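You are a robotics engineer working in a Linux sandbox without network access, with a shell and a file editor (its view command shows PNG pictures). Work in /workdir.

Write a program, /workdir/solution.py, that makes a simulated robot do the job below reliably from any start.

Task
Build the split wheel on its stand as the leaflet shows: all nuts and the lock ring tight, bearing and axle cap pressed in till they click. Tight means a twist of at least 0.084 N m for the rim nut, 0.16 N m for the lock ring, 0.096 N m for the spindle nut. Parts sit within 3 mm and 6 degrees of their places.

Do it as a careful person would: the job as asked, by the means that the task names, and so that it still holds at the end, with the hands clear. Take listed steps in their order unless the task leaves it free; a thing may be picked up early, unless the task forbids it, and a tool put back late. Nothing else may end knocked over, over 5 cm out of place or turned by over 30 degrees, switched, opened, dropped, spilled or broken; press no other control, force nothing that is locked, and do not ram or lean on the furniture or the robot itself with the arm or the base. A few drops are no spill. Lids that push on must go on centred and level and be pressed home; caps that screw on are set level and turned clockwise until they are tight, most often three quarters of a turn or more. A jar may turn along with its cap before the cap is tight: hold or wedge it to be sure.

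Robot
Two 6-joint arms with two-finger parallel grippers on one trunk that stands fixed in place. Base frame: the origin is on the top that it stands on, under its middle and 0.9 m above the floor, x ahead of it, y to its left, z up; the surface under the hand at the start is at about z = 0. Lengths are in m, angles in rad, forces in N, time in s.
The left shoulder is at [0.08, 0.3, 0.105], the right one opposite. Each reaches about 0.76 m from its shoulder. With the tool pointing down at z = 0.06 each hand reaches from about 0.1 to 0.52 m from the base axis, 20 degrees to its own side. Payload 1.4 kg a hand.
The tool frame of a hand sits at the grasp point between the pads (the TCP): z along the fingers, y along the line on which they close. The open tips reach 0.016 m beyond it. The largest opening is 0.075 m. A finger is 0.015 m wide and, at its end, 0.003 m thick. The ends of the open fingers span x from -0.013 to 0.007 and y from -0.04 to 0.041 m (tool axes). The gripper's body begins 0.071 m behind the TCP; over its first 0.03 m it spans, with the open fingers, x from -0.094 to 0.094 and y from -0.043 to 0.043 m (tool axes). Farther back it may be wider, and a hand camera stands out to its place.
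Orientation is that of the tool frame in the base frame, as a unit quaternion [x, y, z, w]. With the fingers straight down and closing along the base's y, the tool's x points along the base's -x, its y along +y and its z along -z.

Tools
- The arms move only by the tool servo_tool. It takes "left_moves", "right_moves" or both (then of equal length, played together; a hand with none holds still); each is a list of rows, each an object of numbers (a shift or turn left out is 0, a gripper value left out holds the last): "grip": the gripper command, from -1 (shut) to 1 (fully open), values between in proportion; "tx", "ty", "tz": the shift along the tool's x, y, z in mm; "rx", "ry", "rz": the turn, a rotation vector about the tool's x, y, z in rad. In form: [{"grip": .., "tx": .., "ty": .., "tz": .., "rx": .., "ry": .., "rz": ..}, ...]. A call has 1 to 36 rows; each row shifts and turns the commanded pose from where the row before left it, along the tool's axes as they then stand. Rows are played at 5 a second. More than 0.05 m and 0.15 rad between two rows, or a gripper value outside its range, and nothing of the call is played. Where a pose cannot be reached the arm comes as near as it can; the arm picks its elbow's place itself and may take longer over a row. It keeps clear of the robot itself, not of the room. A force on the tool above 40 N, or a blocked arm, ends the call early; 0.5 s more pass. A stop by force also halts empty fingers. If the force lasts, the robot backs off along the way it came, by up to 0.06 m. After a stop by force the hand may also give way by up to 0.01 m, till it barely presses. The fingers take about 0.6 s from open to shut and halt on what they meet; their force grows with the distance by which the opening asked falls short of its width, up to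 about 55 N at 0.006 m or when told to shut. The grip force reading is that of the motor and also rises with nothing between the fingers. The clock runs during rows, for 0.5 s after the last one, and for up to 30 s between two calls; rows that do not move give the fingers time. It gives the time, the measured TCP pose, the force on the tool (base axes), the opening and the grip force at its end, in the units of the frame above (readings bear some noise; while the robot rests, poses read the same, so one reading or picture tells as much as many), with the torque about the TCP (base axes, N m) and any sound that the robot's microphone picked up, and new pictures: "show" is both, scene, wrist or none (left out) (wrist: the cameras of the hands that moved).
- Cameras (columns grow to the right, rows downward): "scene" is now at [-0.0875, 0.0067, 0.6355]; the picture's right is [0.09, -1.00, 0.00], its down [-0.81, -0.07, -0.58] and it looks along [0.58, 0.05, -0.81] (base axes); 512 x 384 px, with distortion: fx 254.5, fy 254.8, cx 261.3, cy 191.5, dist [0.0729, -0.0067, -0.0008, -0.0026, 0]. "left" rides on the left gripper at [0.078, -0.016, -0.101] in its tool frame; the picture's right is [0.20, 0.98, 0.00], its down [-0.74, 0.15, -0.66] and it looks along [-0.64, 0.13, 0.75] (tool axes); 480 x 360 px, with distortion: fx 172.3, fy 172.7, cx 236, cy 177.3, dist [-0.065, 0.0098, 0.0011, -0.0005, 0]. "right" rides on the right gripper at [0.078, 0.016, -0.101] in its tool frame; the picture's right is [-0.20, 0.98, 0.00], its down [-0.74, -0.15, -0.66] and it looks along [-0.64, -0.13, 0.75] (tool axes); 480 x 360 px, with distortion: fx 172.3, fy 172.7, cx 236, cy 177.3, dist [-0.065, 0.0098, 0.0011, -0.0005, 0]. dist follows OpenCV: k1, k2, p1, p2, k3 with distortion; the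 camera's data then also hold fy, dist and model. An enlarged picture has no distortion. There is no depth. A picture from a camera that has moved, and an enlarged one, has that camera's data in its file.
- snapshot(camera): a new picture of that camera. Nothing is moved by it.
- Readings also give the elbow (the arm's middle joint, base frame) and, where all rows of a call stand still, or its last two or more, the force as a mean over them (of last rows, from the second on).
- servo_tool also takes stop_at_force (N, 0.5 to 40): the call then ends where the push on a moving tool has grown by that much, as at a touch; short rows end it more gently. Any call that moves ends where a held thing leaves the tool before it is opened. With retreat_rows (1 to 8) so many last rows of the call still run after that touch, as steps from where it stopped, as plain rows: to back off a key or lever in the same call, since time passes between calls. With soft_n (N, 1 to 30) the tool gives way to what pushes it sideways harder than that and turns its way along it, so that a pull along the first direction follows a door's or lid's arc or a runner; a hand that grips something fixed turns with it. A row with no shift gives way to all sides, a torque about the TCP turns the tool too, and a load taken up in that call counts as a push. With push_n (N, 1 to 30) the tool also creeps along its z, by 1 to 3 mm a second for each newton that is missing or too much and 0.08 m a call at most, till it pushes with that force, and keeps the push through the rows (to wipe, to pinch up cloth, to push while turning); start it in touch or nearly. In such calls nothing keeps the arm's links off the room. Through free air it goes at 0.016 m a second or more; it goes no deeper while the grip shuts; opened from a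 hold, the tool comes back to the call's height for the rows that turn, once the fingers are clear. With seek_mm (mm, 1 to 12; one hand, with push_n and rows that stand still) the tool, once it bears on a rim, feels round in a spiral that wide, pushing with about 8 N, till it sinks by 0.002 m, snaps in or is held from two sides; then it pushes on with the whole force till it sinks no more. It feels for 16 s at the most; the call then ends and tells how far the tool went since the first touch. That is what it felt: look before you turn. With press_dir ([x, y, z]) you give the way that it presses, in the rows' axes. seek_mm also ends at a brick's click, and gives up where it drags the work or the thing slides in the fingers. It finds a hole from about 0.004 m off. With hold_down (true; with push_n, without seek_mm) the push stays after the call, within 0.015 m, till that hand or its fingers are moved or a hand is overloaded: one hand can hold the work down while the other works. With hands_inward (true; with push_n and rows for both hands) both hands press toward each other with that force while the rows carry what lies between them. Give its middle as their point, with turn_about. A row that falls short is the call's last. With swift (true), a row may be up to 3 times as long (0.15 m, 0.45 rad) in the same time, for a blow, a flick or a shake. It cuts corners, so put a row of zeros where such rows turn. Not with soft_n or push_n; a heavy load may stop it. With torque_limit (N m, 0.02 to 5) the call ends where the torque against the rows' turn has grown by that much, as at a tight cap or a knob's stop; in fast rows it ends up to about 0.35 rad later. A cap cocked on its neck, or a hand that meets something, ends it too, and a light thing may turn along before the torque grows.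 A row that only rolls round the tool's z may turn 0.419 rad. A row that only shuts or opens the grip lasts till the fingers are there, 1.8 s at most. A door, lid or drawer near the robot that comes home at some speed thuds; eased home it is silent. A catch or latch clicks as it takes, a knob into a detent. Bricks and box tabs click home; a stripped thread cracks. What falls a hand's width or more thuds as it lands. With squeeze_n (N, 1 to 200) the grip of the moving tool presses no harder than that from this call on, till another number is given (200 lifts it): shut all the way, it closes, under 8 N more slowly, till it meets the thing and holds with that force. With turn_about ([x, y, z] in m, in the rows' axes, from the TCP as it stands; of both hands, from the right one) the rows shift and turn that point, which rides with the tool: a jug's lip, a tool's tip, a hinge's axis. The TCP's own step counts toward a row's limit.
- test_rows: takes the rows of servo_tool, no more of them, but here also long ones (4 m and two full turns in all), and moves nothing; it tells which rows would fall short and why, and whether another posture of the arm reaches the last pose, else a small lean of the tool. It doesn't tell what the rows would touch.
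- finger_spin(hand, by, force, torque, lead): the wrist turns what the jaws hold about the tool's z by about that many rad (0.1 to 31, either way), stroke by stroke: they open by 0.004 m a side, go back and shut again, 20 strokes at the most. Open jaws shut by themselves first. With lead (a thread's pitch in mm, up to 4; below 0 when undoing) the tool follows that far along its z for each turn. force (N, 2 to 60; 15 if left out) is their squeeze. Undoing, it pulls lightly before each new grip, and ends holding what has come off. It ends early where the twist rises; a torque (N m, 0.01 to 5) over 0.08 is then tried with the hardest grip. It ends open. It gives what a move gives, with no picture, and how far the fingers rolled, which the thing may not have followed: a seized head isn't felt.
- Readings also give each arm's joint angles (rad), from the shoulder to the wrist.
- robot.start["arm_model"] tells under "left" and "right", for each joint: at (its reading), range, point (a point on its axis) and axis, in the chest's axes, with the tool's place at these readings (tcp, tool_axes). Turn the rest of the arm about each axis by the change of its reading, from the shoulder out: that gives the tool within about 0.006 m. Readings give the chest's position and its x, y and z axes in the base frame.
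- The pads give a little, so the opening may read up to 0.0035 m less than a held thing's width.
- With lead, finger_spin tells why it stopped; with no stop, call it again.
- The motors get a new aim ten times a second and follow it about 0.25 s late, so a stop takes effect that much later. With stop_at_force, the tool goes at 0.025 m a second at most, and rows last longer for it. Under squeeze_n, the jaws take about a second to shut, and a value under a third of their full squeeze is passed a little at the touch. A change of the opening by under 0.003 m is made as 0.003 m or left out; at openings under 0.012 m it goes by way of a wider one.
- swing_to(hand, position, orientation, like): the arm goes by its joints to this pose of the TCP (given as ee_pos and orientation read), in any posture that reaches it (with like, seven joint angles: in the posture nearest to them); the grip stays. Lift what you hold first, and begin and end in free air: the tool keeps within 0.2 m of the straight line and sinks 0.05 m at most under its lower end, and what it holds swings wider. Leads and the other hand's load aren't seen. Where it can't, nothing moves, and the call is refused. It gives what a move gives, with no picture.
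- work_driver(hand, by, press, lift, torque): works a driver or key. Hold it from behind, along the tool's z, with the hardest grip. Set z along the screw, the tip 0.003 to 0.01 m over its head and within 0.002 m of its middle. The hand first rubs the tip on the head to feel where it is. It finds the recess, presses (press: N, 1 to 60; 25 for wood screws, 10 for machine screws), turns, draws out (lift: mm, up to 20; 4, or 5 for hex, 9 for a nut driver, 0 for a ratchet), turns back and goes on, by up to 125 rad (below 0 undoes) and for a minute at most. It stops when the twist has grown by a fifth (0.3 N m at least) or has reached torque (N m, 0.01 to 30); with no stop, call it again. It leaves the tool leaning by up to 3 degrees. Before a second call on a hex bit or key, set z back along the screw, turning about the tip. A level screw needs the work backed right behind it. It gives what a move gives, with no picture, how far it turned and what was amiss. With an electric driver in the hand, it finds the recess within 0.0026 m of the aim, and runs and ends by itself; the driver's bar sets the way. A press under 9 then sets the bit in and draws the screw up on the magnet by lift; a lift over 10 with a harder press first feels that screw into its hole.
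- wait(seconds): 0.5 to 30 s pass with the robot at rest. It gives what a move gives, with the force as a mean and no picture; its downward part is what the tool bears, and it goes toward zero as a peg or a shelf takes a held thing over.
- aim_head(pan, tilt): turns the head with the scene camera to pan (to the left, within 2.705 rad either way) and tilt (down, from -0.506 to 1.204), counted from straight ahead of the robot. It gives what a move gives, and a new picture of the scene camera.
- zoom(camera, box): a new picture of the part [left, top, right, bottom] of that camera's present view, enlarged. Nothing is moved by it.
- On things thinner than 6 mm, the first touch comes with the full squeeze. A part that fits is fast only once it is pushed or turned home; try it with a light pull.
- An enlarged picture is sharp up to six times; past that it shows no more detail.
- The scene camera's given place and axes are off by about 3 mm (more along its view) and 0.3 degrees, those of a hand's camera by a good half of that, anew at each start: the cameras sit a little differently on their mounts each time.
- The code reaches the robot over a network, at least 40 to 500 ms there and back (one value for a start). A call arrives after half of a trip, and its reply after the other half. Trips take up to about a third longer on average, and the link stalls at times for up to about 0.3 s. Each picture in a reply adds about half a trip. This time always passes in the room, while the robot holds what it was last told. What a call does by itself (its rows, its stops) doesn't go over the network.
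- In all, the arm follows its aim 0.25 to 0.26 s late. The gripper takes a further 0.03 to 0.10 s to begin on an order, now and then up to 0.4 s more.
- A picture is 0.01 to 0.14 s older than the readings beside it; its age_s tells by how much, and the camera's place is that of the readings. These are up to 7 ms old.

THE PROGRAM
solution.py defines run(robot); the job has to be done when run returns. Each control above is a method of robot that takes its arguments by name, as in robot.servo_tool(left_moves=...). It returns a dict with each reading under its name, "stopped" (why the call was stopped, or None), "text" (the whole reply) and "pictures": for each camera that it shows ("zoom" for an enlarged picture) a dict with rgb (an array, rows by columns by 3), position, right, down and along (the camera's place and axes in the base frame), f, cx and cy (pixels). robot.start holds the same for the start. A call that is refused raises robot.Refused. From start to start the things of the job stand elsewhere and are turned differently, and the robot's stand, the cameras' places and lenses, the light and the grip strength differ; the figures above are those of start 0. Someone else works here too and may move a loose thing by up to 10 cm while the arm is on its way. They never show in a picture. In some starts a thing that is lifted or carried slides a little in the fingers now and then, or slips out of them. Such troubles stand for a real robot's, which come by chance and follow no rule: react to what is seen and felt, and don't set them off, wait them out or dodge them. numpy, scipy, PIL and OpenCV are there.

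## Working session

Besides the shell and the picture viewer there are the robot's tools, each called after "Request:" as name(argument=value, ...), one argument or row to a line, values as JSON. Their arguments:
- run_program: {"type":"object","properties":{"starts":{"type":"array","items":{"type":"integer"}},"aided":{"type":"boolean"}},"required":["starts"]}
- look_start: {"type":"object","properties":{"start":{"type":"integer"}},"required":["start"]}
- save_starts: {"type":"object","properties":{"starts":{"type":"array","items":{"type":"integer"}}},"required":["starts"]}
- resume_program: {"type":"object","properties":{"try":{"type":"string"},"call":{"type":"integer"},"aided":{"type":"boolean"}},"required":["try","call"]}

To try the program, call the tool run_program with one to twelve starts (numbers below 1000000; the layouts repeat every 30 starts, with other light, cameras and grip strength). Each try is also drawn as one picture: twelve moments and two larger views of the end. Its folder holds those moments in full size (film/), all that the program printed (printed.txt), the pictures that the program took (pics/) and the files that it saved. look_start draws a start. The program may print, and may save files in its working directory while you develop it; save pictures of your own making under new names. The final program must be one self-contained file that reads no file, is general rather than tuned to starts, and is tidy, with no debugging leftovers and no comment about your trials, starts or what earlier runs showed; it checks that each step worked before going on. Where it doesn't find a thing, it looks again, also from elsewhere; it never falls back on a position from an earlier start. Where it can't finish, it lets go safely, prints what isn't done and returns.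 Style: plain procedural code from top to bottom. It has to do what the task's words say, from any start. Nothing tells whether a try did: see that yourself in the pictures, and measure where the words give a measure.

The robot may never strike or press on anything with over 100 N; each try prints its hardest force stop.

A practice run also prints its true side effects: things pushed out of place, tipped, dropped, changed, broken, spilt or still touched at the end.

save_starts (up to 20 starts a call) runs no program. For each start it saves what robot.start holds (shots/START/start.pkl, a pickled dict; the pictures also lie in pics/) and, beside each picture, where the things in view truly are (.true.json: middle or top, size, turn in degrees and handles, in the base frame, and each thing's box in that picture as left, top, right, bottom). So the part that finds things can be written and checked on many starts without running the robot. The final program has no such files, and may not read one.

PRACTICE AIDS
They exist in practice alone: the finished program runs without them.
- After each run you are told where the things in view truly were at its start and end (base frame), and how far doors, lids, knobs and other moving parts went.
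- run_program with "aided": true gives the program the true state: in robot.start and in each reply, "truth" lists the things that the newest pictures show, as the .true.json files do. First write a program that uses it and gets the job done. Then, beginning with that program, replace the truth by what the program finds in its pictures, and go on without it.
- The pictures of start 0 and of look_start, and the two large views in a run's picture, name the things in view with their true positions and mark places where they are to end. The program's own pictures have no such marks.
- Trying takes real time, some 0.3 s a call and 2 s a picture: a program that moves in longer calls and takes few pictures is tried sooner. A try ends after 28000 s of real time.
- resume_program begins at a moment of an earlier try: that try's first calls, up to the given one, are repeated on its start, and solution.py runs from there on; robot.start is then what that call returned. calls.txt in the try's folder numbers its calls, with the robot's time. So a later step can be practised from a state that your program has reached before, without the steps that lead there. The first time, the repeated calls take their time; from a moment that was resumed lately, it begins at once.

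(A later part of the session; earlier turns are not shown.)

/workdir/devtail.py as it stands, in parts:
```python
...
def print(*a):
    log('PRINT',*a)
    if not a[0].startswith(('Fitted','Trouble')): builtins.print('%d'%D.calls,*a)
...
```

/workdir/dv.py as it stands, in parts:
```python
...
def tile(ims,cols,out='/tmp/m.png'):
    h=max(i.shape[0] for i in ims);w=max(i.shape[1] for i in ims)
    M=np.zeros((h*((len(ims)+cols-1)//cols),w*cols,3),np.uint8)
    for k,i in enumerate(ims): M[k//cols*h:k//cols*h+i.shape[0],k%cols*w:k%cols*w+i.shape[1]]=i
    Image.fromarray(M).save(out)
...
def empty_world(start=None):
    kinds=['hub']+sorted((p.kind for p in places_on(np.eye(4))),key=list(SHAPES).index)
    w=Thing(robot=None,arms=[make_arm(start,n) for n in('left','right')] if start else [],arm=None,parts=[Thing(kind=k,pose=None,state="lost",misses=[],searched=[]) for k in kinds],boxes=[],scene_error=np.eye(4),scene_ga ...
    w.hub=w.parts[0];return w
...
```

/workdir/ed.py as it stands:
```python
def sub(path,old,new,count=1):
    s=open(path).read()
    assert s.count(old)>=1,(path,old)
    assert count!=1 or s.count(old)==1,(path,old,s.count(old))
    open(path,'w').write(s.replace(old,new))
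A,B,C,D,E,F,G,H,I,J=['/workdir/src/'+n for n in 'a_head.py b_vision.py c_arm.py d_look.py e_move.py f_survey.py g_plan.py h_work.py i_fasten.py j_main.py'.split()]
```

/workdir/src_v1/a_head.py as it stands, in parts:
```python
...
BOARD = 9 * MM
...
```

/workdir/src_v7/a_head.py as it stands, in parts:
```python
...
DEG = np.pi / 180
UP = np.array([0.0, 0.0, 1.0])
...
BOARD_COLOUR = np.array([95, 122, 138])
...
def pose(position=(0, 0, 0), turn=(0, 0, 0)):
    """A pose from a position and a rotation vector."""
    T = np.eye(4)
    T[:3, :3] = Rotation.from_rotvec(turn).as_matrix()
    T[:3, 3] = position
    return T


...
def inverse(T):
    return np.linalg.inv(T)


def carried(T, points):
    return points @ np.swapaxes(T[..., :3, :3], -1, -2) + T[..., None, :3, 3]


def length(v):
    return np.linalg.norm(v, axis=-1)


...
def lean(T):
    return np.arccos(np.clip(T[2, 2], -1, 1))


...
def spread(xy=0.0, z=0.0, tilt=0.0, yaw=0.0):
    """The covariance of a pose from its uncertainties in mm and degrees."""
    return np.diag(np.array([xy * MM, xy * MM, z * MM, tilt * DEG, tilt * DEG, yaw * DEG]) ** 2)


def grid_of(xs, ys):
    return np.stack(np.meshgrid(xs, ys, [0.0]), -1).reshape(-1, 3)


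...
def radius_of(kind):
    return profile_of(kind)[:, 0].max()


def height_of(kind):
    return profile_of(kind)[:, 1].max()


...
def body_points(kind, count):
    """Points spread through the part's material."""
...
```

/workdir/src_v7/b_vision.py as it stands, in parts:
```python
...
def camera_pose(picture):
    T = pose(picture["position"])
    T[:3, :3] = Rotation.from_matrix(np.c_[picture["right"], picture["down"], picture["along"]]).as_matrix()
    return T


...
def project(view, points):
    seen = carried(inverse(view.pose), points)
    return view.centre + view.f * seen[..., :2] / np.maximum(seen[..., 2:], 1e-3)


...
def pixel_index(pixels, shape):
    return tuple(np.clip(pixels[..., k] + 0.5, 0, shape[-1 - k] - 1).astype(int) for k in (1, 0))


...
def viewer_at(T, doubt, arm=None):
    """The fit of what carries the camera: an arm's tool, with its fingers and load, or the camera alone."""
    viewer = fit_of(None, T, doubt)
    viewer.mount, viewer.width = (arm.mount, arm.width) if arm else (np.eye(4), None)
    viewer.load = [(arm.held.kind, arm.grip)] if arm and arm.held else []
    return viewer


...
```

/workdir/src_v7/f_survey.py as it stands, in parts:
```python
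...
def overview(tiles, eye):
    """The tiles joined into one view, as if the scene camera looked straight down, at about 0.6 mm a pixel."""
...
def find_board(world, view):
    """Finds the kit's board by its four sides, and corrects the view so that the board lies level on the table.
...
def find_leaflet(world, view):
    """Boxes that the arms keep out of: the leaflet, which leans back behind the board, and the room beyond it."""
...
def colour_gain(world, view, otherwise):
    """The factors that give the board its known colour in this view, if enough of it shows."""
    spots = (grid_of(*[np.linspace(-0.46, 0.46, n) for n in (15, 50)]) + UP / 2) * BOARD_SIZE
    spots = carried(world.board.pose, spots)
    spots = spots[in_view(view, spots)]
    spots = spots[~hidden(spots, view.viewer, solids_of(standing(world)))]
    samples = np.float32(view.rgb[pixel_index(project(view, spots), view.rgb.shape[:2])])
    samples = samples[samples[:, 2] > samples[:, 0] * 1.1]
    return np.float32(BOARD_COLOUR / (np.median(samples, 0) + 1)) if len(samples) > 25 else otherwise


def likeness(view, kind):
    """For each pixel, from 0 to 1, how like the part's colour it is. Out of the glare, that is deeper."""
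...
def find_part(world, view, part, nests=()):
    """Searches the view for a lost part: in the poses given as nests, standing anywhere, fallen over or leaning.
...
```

```bash
cd /workdir; export OMP_NUM_THREADS=1 OPENBLAS_NUM_THREADS=1; cat > rs.py <<'EOF'
"""replay helpers for pictures saved by a run"""
from dv import *
import dv
def pic(f):
    p=json.load(open(f[:-4]+'.json'));p['rgb']=np.array(Image.open(f).convert('RGB'));return p
def surveys(d):
    fs=sorted(glob.glob(d+'/pics/*.png'));out=[]
    for k,f in enumerate(fs):
        if f.endswith('scene.png') and not f.endswith('000_scene.png'):
            t=fs[k+1:k+11]
            if len(t)==10 and all('zoom' in x for x in t): out.append([pic(x) for x in t])
    return out
def prepared(tiles):
    w=empty_world();v=dv.overview(tiles,tiles[0]['position']);v.viewer,v.gain=viewer_at(v.pose,spread()),1.0
    if not dv.find_board(w,v): return None,v
    v.gain=dv.colour_gain(w,v,1.0);w.leaflet,bb=dv.find_leaflet(w,v);w.boxes=[w.board,w.leaflet,bb];return w,v
EOF
cat > /tmp/t27.py <<'EOF'
import sys;sys.path.insert(0,'/workdir')
from rs import *
S=surveys('runs/018_start27')
for k,t in enumerate(S):
    w,v=prepared(t);print('survey',k,'board',w and w.board.pose[:3,3]*1000,'gain',v.gain)
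    tp=dv.try_pose
    def spy(world,view,colour,kind,T,doubt):
        fit=tp(world,view,colour,kind,T,doubt)
        body=carried(fit.pose,body_points(kind,60))
        if kind=='hub': print('   ',T[:3,3]*1000,'->',fit.pose[:3,3]*1000,'match %.2f score %.2f n %d shown %.2f colour %.2f'%(fit.match,fit.score,fit.count,fit.shown,colour[pixel_index(project(view,body),colour.shape)].mean()))
        return fit
    dv.try_pose=spy
    print([p.kind for p in list(w.parts)[:1] if not dv.find_part(w,v,p)])
    dv.try_pose=tp
    if k==0:
        c=likeness(v,'hub');tile([v.rgb[250:750,150:1700],np.dstack([np.uint8(255*c[250:750,150:1700])]*3)],1,'/tmp/m.png')
        u=project(v,np.array([[.28,.092,.0594]]))[0].astype(int);print('hub rgb',v.rgb[u[1],u[0]],v.rgb[u[1],u[0]]*v.gain)
EOF
python3 /tmp/t27.py
```

```text
survey 0 board [316.46  55.75   4.5 ] gain [3.45 1.33 0.91]
    [ 488. -316.    9.] -> [ 488.69 -329.49    9.  ] match 0.28 score 0.15 n 347 shown 0.68 colour 0.15
    [ 422. -340.    9.] -> [ 423.17 -341.01    9.  ] match 0.18 score 0.06 n 413 shown 0.78 colour 0.01
    [ 248. -118.    9.] -> [ 260.16 -117.33    9.  ] match 0.25 score 0.09 n 525 shown 0.82 colour 0.02
    [152. 518.   9.] -> [158.57 520.64   9.  ] match 0.15 score 0.10 n 242 shown 0.44 colour 0.43
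    [ 485.91 -314.86   11.  ] -> [ 525.85 -333.62   11.43] match 0.41 score 0.28 n 256 shown 0.51 colour 0.40
    [ 420.15 -338.77   11.  ] -> [ 453.75 -329.26   12.07] match 0.27 score 0.14 n 388 shown 0.76 colour 0.12
['hub']
hub rgb [254 249 223] [877.45 330.2  202.46]
survey 1 board [316.68  56.26   4.5 ] gain [3.65 1.36 0.91]
    [ 410. -106.    9.] -> [ 412.19 -105.73    9.  ] match 0.24 score 0.08 n 442 shown 0.78 colour 0.03
    [ 494. -352.    9.] -> [ 491.99 -348.22    9.  ] match 0.30 score 0.18 n 344 shown 0.69 colour 0.20
    [ 500. -280.    9.] -> [ 496.67 -276.64    9.  ] match 0.23 score 0.11 n 328 shown 0.64 colour 0.11
    [ 284. -106.    9.] -> [ 273.82 -104.12    9.  ] match 0.20 score 0.06 n 514 shown 0.81 colour 0.01
    [ 408.18 -105.55   11.  ] -> [438.6  -74.28  10.35] match 0.39 score 0.15 n 437 shown 0.78 colour 0.05
    [ 491.88 -350.67   11.  ] -> [ 491.85 -343.37   11.33] match 0.31 score 0.25 n 314 shown 0.63 colour 0.33
['hub']
survey 2 board [316.1   55.46   4.5 ] gain [3.52 1.34 0.91]
    [ 512. -244.    9.] -> [ 521.17 -248.23    9.  ] match 0.28 score 0.14 n 286 shown 0.56 colour 0.16
    [ 458. -340.    9.] -> [ 464.27 -335.04    9.  ] match 0.31 score 0.12 n 398 shown 0.77 colour 0.05
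    [ 266. -118.    9.] -> [ 265.64 -114.42    9.  ] match 0.25 score 0.08 n 521 shown 0.82 colour 0.01
    [128. 506.   9.] -> [128.83 498.73   9.  ] match 0.23 score 0.10 n 230 shown 0.42 colour 0.27
    [ 509.82 -243.18   11.  ] -> [ 522.66 -334.69   11.96] match 0.50 score 0.19 n 260 shown 0.52 colour 0.06
    [ 456.01 -338.83   11.  ] -> [ 524.29 -335.39   11.9 ] match 0.42 score 0.16 n 260 shown 0.52 colour 0.06
['hub']
```

View /tmp/m.png

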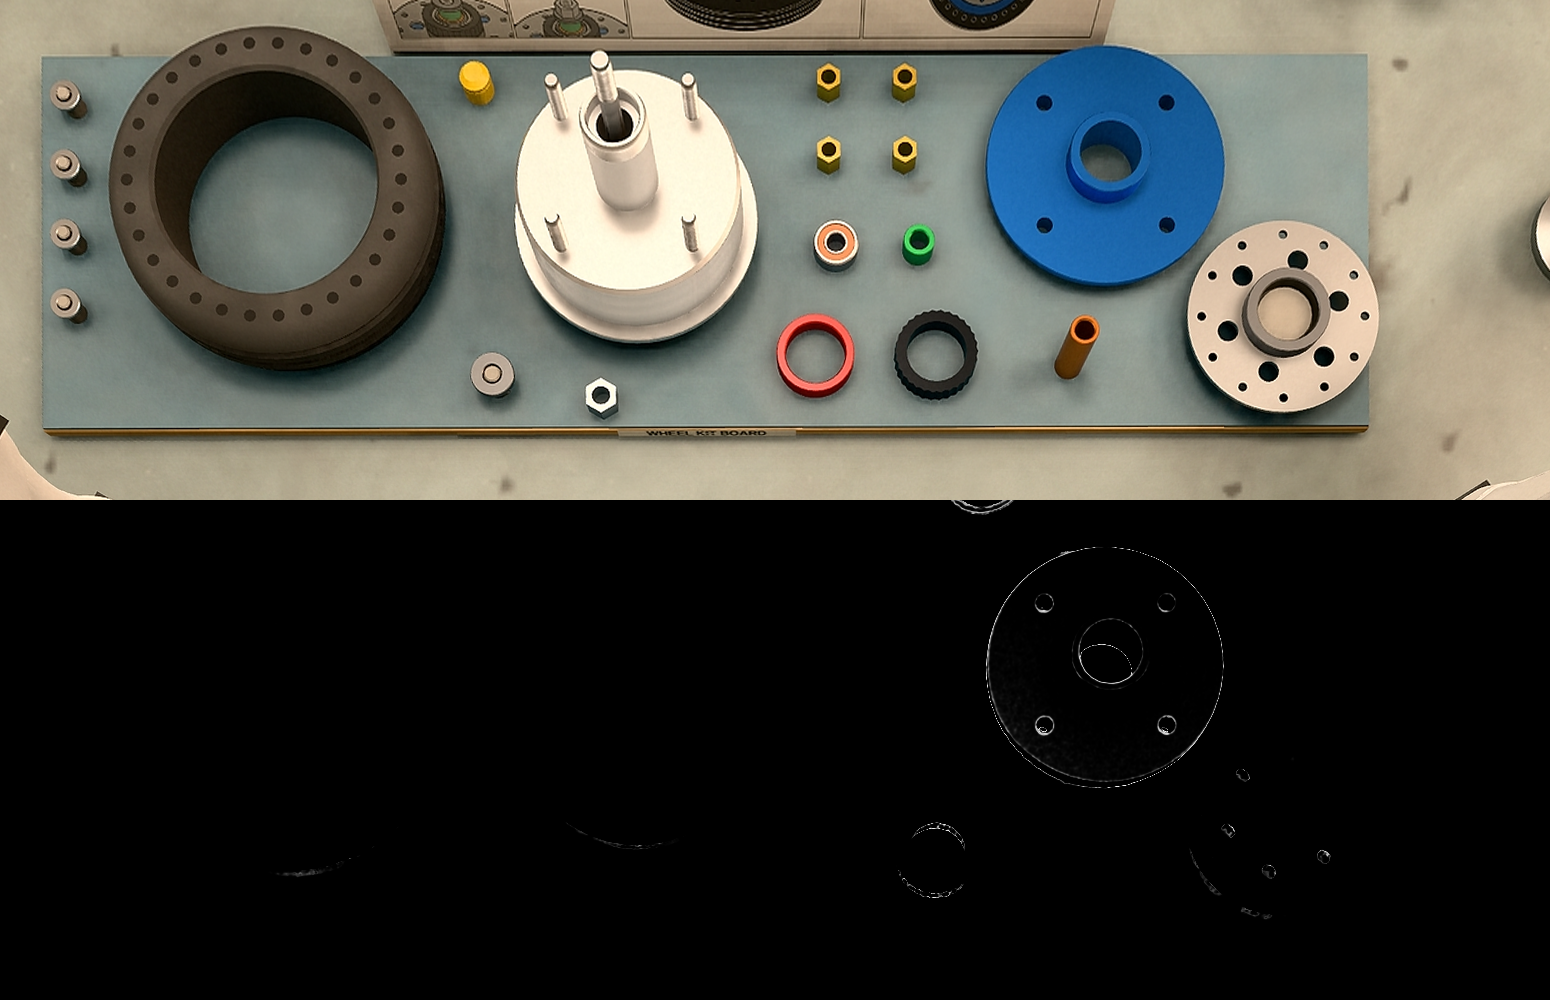

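Request:
save_starts(
  starts=[100,101,102,103,104,105,106,107,108,109,110,111,112,113,114,115,116,117,118,119],
)

```text
shots/100: start.pkl, pics/000_scene.true.json, pics/000_right.true.json, pics/000_left.true.json
shots/101: start.pkl, pics/000_scene.true.json, pics/000_right.true.json, pics/000_left.true.json
shots/102: start.pkl, pics/000_scene.true.json, pics/000_right.true.json, pics/000_left.true.json
shots/103: start.pkl, pics/000_scene.true.json, pics/000_right.true.json, pics/000_left.true.json
shots/104: start.pkl, pics/000_scene.true.json, pics/000_right.true.json, pics/000_left.true.json
shots/105: start.pkl, pics/000_scene.true.json, pics/000_right.true.json, pics/000_left.true.json
shots/106: start.pkl, pics/000_scene.true.json, pics/000_right.true.json, pics/000_left.true.json
shots/107: start.pkl, pics/000_scene.true.json, pics/000_right.true.json, pics/000_left.true.json
shots/108: start.pkl, pics/000_scene.true.json, pics/000_right.true.json, pics/000_left.true.json
shots/109: start.pkl, pics/000_scene.true.json, pics/000_right.true.json, pics/000_left.true.json
shots/110: start.pkl, pics/000_scene.true.json, pics/000_right.true.json, pics/000_left.true.json
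shots/111: start.pkl, pics/000_scene.true.json, pics/000_right.true.json, pics/000_left.true.json
shots/112: start.pkl, pics/000_scene.true.json, pics/000_right.true.json, pics/000_left.true.json
shots/113: start.pkl, pics/000_scene.true.json, pics/000_right.true.json, pics/000_left.true.json
shots/114: start.pkl, pics/000_scene.true.json, pics/000_right.true.json, pics/000_left.true.json
shots/115: start.pkl, pics/000_scene.true.json, pics/000_right.true.json, pics/000_left.true.json
shots/116: start.pkl, pics/000_scene.true.json, pics/000_right.true.json, pics/000_left.true.json
shots/117: start.pkl, pics/000_scene.true.json, pics/000_right.true.json, pics/000_left.true.json
shots/118: start.pkl, pics/000_scene.true.json, pics/000_right.true.json, pics/000_left.true.json
shots/119: start.pkl, pics/000_scene.true.json, pics/000_right.true.json, pics/000_left.true.json
```

Request:
save_starts(
  starts=[120,121,122,123,124,125,126,127,128,129,130,131,132,133,134,135,136,137,138,139],
)

```text
shots/120: start.pkl, pics/000_scene.true.json, pics/000_right.true.json, pics/000_left.true.json
shots/121: start.pkl, pics/000_scene.true.json, pics/000_right.true.json, pics/000_left.true.json
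shots/122: start.pkl, pics/000_scene.true.json, pics/000_right.true.json, pics/000_left.true.json
shots/123: start.pkl, pics/000_scene.true.json, pics/000_right.true.json, pics/000_left.true.json
shots/124: start.pkl, pics/000_scene.true.json, pics/000_right.true.json, pics/000_left.true.json
shots/125: start.pkl, pics/000_scene.true.json, pics/000_right.true.json, pics/000_left.true.json
shots/126: start.pkl, pics/000_scene.true.json, pics/000_right.true.json, pics/000_left.true.json
shots/127: start.pkl, pics/000_scene.true.json, pics/000_right.true.json, pics/000_left.true.json
shots/128: start.pkl, pics/000_scene.true.json, pics/000_right.true.json, pics/000_left.true.json
shots/129: start.pkl, pics/000_scene.true.json, pics/000_right.true.json, pics/000_left.true.json
shots/130: start.pkl, pics/000_scene.true.json, pics/000_right.true.json, pics/000_left.true.json
shots/131: start.pkl, pics/000_scene.true.json, pics/000_right.true.json, pics/000_left.true.json
shots/132: start.pkl, pics/000_scene.true.json, pics/000_right.true.json, pics/000_left.true.json
shots/133: start.pkl, pics/000_scene.true.json, pics/000_right.true.json, pics/000_left.true.json
shots/134: start.pkl, pics/000_scene.true.json, pics/000_right.true.json, pics/000_left.true.json
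shots/135: start.pkl, pics/000_scene.true.json, pics/000_right.true.json, pics/000_left.true.json
shots/136: start.pkl, pics/000_scene.true.json, pics/000_right.true.json, pics/000_left.true.json
shots/137: start.pkl, pics/000_scene.true.json, pics/000_right.true.json, pics/000_left.true.json
shots/138: start.pkl, pics/000_scene.true.json, pics/000_right.true.json, pics/000_left.true.json
shots/139: start.pkl, pics/000_scene.true.json, pics/000_right.true.json, pics/000_left.true.json
```

Request:
save_starts(
  starts=[140,141,142,143,144,145,146,147,148,149,150,151,152,153,154,155,156,157,158,159],
)

```text
shots/140: start.pkl, pics/000_scene.true.json, pics/000_right.true.json, pics/000_left.true.json
shots/141: start.pkl, pics/000_scene.true.json, pics/000_right.true.json, pics/000_left.true.json
shots/142: start.pkl, pics/000_scene.true.json, pics/000_right.true.json, pics/000_left.true.json
shots/143: start.pkl, pics/000_scene.true.json, pics/000_right.true.json, pics/000_left.true.json
shots/144: start.pkl, pics/000_scene.true.json, pics/000_right.true.json, pics/000_left.true.json
shots/145: start.pkl, pics/000_scene.true.json, pics/000_right.true.json, pics/000_left.true.json
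shots/146: start.pkl, pics/000_scene.true.json, pics/000_right.true.json, pics/000_left.true.json
shots/147: start.pkl, pics/000_scene.true.json, pics/000_right.true.json, pics/000_left.true.json
shots/148: start.pkl, pics/000_scene.true.json, pics/000_right.true.json, pics/000_left.true.json
shots/149: start.pkl, pics/000_scene.true.json, pics/000_right.true.json, pics/000_left.true.json
shots/150: start.pkl, pics/000_scene.true.json, pics/000_right.true.json, pics/000_left.true.json
shots/151: start.pkl, pics/000_scene.true.json, pics/000_right.true.json, pics/000_left.true.json
shots/152: start.pkl, pics/000_scene.true.json, pics/000_right.true.json, pics/000_left.true.json
shots/153: start.pkl, pics/000_scene.true.json, pics/000_right.true.json, pics/000_left.true.json
shots/154: start.pkl, pics/000_scene.true.json, pics/000_right.true.json, pics/000_left.true.json
shots/155: start.pkl, pics/000_scene.true.json, pics/000_right.true.json, pics/000_left.true.json
shots/156: start.pkl, pics/000_scene.true.json, pics/000_right.true.json, pics/000_left.true.json
shots/157: start.pkl, pics/000_scene.true.json, pics/000_right.true.json, pics/000_left.true.json
shots/158: start.pkl, pics/000_scene.true.json, pics/000_right.true.json, pics/000_left.true.json
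shots/159: start.pkl, pics/000_scene.true.json, pics/000_right.true.json, pics/000_left.true.json
```

```bash
cd /workdir; export OMP_NUM_THREADS=1 OPENBLAS_NUM_THREADS=1; cat > /tmp/light.py <<'EOF'
import sys;sys.path.insert(0,'/workdir')
from rs import *
def sample(p,P):
    T=camera_pose(p);s=carried(inverse(T),P);xy=s[:,:2]/s[:,2:];r2=(xy**2).sum(1,keepdims=True);d=p['dist']
    uv=np.array([p['cx'],p['cy']])+p['f']*xy*(1+d[0]*r2+d[1]*r2**2)
    ok=(s[:,2]>0)&(uv>2).all(1)&(uv<np.array(p['rgb'].shape[1::-1])-3).all(1)&(r2[:,0]<2.5)
    return np.float32(p['rgb'][pixel_index(uv[ok],p['rgb'].shape[:2])])
G=grid_of(np.arange(.215,.415,.006),np.arange(-.325,.435,.006))+.009*UP
keep=np.ones(len(G),bool)
for k,x,y,z in TRUE: keep&=length(G[:,:2]-[x+height_of(k)*.35,y])>radius_of(k)+.012+height_of(k)*.35
G=G[keep];rows=[]
ds=[(int(d.split('/')[1]),d) for d in glob.glob('shots/*')]+[(int(d.split('start')[1]),d) for d in glob.glob('runs/01[68]_start*')]
for s,d in sorted(ds):
    row=[s]
    for cam in('scene','left'):
        p=pic(d+'/pics/000_%s.png'%cam);S=sample(p,G if cam=='left' else G[np.abs(G[:,1]-.03)<.2]);S=S[S.sum(1)>150] if cam=='left' else S
        row+=list(np.median(S,0))
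    g=cv2.cvtColor(p['rgb'],cv2.COLOR_RGB2GRAY).astype(np.float32);res=np.abs(g-cv2.medianBlur(g,3))
    row+=[pic(d+'/pics/000_scene.png')['f'],res[g>60].mean()];rows.append(row)
R=np.array(rows);np.save('/tmp/light.npy',R)
for name,v in[('scene b/r',R[:,3]/R[:,1]),('scene g/r',R[:,2]/R[:,1]),('scene g',R[:,2]),('left b/r',R[:,6]/R[:,4]),('left g/r',R[:,5]/R[:,4]),('left g',R[:,5]),('f',R[:,7]),('grain',R[:,8])]:
    o=np.argsort(v);print(name,'median %.2f'%np.median(v),'| low',' '.join('%d:%.2f'%(R[k,0],v[k]) for k in o[:7]),'| high',' '.join('%d:%.2f'%(R[k,0],v[k]) for k in o[-7:]))
print(len(R),'corr scene/left',np.corrcoef(R[:,3]/R[:,1],R[:,6]/R[:,4])[0,1])
# are the layouts the same?
seen=set()
for d in glob.glob('shots/*'):
    for cam in('scene','left','right'):
        for t in json.load(open(d+'/pics/000_%s.true.json'%cam))['things']: seen.add((t['name'],tuple(t.get('centre',t.get('top',[]))),t.get('yaw')))
print(len(seen),'distinct (thing, place) pairs')
EOF
python3 /tmp/light.py
```

```text
scene b/r median 1.30 | low 27:0.99 133:1.12 130:1.12 113:1.13 152:1.14 31:1.14 131:1.15 | high 149:1.45 116:1.46 159:1.49 25:1.49 117:1.53 34:1.55 144:1.56
scene g/r median 1.22 | low 27:1.06 119:1.13 130:1.13 131:1.13 133:1.14 31:1.14 139:1.14 | high 116:1.30 117:1.30 124:1.30 159:1.31 4:1.31 144:1.37 34:1.38
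scene g median 146.00 | low 129:114.00 38:116.00 41:119.00 32:119.00 101:120.00 2:121.00 128:121.00 | high 149:171.00 144:172.00 117:173.00 30:179.00 131:182.50 15:184.00 36:186.00
left b/r median 1.29 | low 133:1.08 31:1.11 130:1.12 152:1.14 143:1.15 131:1.15 17:1.16 | high 117:1.47 24:1.48 34:1.49 0:1.53 116:1.54 159:1.55 2:1.55
left g/r median 1.22 | low 31:1.11 133:1.12 35:1.14 143:1.14 131:1.14 22:1.14 130:1.14 | high 0:1.33 116:1.33 159:1.33 24:1.33 34:1.33 2:1.35 3:1.38
left g median 141.00 | low 39:104.00 143:111.50 129:115.00 27:118.00 31:120.00 148:120.00 44:121.00 | high 139:171.00 144:172.00 131:178.00 15:180.00 14:182.00 150:192.50 30:208.00
f median 209.00 | low 151:180.40 22:180.50 29:180.80 27:183.40 140:184.10 107:184.60 10:185.20 | high 146:253.70 0:254.50 145:255.50 122:256.60 30:256.80 24:257.60 152:258.60
grain median 1.44 | low 24:0.57 12:0.61 148:0.67 123:0.69 141:0.70 139:0.70 104:0.72 | high 134:2.20 108:2.21 14:2.23 10:2.25 30:2.31 153:2.39 19:2.45
104 corr scene/left 0.6435592580437871
18 distinct (thing, place) pairs
```

```bash
cd /workdir; export OMP_NUM_THREADS=1 OPENBLAS_NUM_THREADS=1; python3 - <<'EOF'
exec(open('ed.py').read())
sub(F,'''    """The factors that give the board its known colour in this view, if enough of it shows."""
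''','''    """The factors that give the board its known colour in this view, if enough of it shows.

    Whatever the light, the board is what most spots on it show: parts are less blue than that, or much more.
    """
''')
sub(F,'''    samples = samples[samples[:, 2] > samples[:, 0] * 1.1]
    return np.float32(BOARD_COLOUR / (np.median(samples, 0) + 1)) if len(samples) > 25 else otherwise
''','''    if len(samples) < 40:
        return otherwise
    blueness = np.log((samples[:, 2] + 5) / (samples[:, 0] + 5))
    samples = samples[np.abs(blueness - np.sort(blueness)[int(0.6 * len(blueness))]) < 0.15]
    return np.float32(BOARD_COLOUR / (np.median(samples, 0) + 1))
''')
EOF
cat > stress.py <<'EOF'
"""survey under synthetic light. usage: stress.py CASE... ; CASE = run_start:b/r:g/r:g (0 keeps)"""
from rs import *
def tiles_of(name):
    d='runs/'+name
    return pickle.load(open(d+'/s0013.pkl','rb'))[1] if os.path.exists(d+'/s0013.pkl') else surveys(d)[0]
def one(case):
    name,*want=case.split(':');tiles=tiles_of(name);t=time.time()
    if want:
        w,v=prepared(tiles);now=BOARD_COLOUR/v.gain;br,gr,g=map(float,want);g=g or now[1]
        k=np.array([g/gr,g,g/gr*br])/now
        tiles=[dict(p,rgb=np.uint8(np.clip(p['rgb']*k,0,255))) for p in tiles]
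    w,v=prepared(tiles)
    if w is None: return case+' NO BOARD'
    best={};tp=dv.try_pose
    def spy(world,view,colour,kind,T,doubt):
        fit=tp(world,view,colour,kind,T,doubt);D.append(fit.score);return fit
    dv.try_pose=spy;miss=[];low=[]
    for p in list(w.parts):
        D=[]
        if dv.find_part(w,v,p): low.append((max(D),p.kind))
        else: miss.append(p.kind)
    dv.try_pose=tp
    T=pose((.314,.054,.0045))@inverse(w.board.pose);e=[(0,'',0)]
    for p in w.parts:
        if p.state!='lost' and 'peg' not in p.kind: e.append((min(length((T@p.pose)[:3,3]-t[1:]) for t in TRUE if t[0]==p.kind)*1000,p.kind,lean(p.pose)/DEG))
    pegs=sum('peg' in p.kind for p in w.parts);c=BOARD_COLOUR/v.gain
    return '%-26s board b/r %.2f g %3.0f miss %s worst %.1f %s lean %.0f pegs %d leaflet %.0f/%.0f | %s %.0fs'%(case,c[2]/c[0],c[1],miss,*max(e)[:2],max(x[2] for x in e),pegs,(T@w.leaflet.pose)[1,3]*1000,w.leaflet.size[1]*1000,' '.join('%s %.2f'%(k,s) for s,k in sorted(low)[:2]),time.time()-t)
if __name__=='__main__':
    for c in sys.argv[1:]: print(one(c),flush=True)
EOF
python3 stress.py $(ls runs | grep ^018) 018_start27:0.88:1.0:0 018_start27:0.95:1.05:200 018_start27:0.95:1.05:95 018_start22:0.9:1.0:0 018_start22:1.75:1.45:0 018_start29:1.75:1.45:200 018_start29:1.7:1.4:95 016_start34:1.75:1.45:0 016_start36:0.95:1.05:210 016_start30:1.0:1.3:0 016_start30:1.6:1.1:0
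```

```text
018_start20                board b/r 1.21 g 139 miss [] worst 0.5 spacer tube lean 0 pegs 6 leaflet 30/440 | wide washer 0.80 rim washer 0.81 14s
018_start21                board b/r 1.32 g 135 miss [] worst 0.6 hub lean 0 pegs 6 leaflet 30/440 | rim washer 0.78 outer rim 0.84 16s
018_start22                board b/r 1.25 g 135 miss [] worst 0.8 spindle nut lean 0 pegs 6 leaflet 30/440 | axle cap 0.78 wide washer 0.80 16s
018_start23                board b/r 1.26 g 126 miss [] worst 0.4 brake rotor lean 0 pegs 6 leaflet 30/440 | rim washer 0.81 rim washer 0.81 16s
018_start24                board b/r 1.39 g 136 miss [] worst 0.6 wide washer lean 0 pegs 6 leaflet 30/440 | rim washer 0.81 brake rotor 0.84 15s
018_start25                board b/r 1.50 g 131 miss [] worst 0.7 wide washer lean 0 pegs 6 leaflet 30/440 | brake rotor 0.85 hub 0.88 13s
018_start26                board b/r 1.35 g 132 miss [] worst 0.5 wide washer lean 0 pegs 6 leaflet 30/440 | brake rotor 0.84 rim washer 0.84 13s
018_start27                board b/r 1.02 g 138 miss [] worst 343.8 rim washer lean 0 pegs 5 leaflet 30/440 | rim washer 0.59 spindle nut 0.71 17s
018_start28                board b/r 1.27 g 130 miss [] worst 0.6 disc spacer lean 0 pegs 6 leaflet 30/440 | brake rotor 0.84 outer rim 0.85 14s
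018_start29                board b/r 1.39 g 139 miss [] worst 0.6 wide washer lean 0 pegs 6 leaflet 30/440 | rim washer 0.78 wide washer 0.80 17s
018_start44                board b/r 1.32 g 127 miss [] worst 0.3 brake rotor lean 0 pegs 6 leaflet 30/440 | rim washer 0.84 brake rotor 0.84 14s
018_start47                board b/r 1.24 g 147 miss [] worst 0.6 disc spacer lean 0 pegs 6 leaflet 30/440 | rim washer 0.69 rim washer 0.75 18s
018_start27:0.88:1.0:0     board b/r 0.87 g 140 miss ['rim washer'] worst 337.0 spindle nut lean 0 pegs 5 leaflet 30/440 | spindle nut 0.71 hub 0.74 19s
018_start27:0.95:1.05:200  board b/r 0.93 g 208 miss ['hub', 'hub bearing'] worst 720.1 rim washer lean 0 pegs 0 leaflet 30/440 | brake rotor 0.55 rim washer 0.61 21s
018_start27:0.95:1.05:95   board b/r 0.94 g  94 miss ['rim washer'] worst 337.0 spindle nut lean 0 pegs 5 leaflet 30/440 | spindle nut 0.71 rim washer 0.84 18s
018_start22:0.9:1.0:0      board b/r 0.90 g 139 miss ['rim washer'] worst 355.0 spindle nut lean 0 pegs 5 leaflet 30/440 | spindle nut 0.71 hub bearing 0.81 19s
018_start22:1.75:1.45:0    board b/r 1.73 g 135 miss [] worst 0.9 disc spacer lean 0 pegs 6 leaflet 30/440 | axle cap 0.78 rim washer 0.81 24s
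018_start29:1.75:1.45:200  board b/r 1.76 g 200 miss [] worst 0.6 wide washer lean 0 pegs 6 leaflet 30/440 | rim washer 0.78 hub 0.80 22s
018_start29:1.7:1.4:95     board b/r 1.69 g  95 miss [] worst 0.6 wide washer lean 0 pegs 6 leaflet 30/440 | rim washer 0.78 wide washer 0.80 20s
016_start34:1.75:1.45:0    board b/r 1.74 g 135 miss [] worst 1.1 wide washer lean 0 pegs 6 leaflet 30/440 | wide washer 0.82 outer rim 0.86 24s
016_start36:0.95:1.05:210  board b/r 0.94 g 220 miss ['hub', 'brake rotor', 'hub bearing', 'spindle nut'] worst 13.1 rim washer lean 0 pegs 0 leaflet 54/1000 | rim washer 0.67 rim washer 0.68 25s
016_start30:1.0:1.3:0      board b/r 1.00 g 148 miss [] worst 0.6 disc spacer lean 0 pegs 6 leaflet 30/440 | rim washer 0.84 brake rotor 0.85 16s
016_start30:1.6:1.1:0      board b/r 1.60 g 148 miss [] worst 0.6 disc spacer lean 0 pegs 6 leaflet 30/440 | hub 0.82 rim washer 0.84 16s
```

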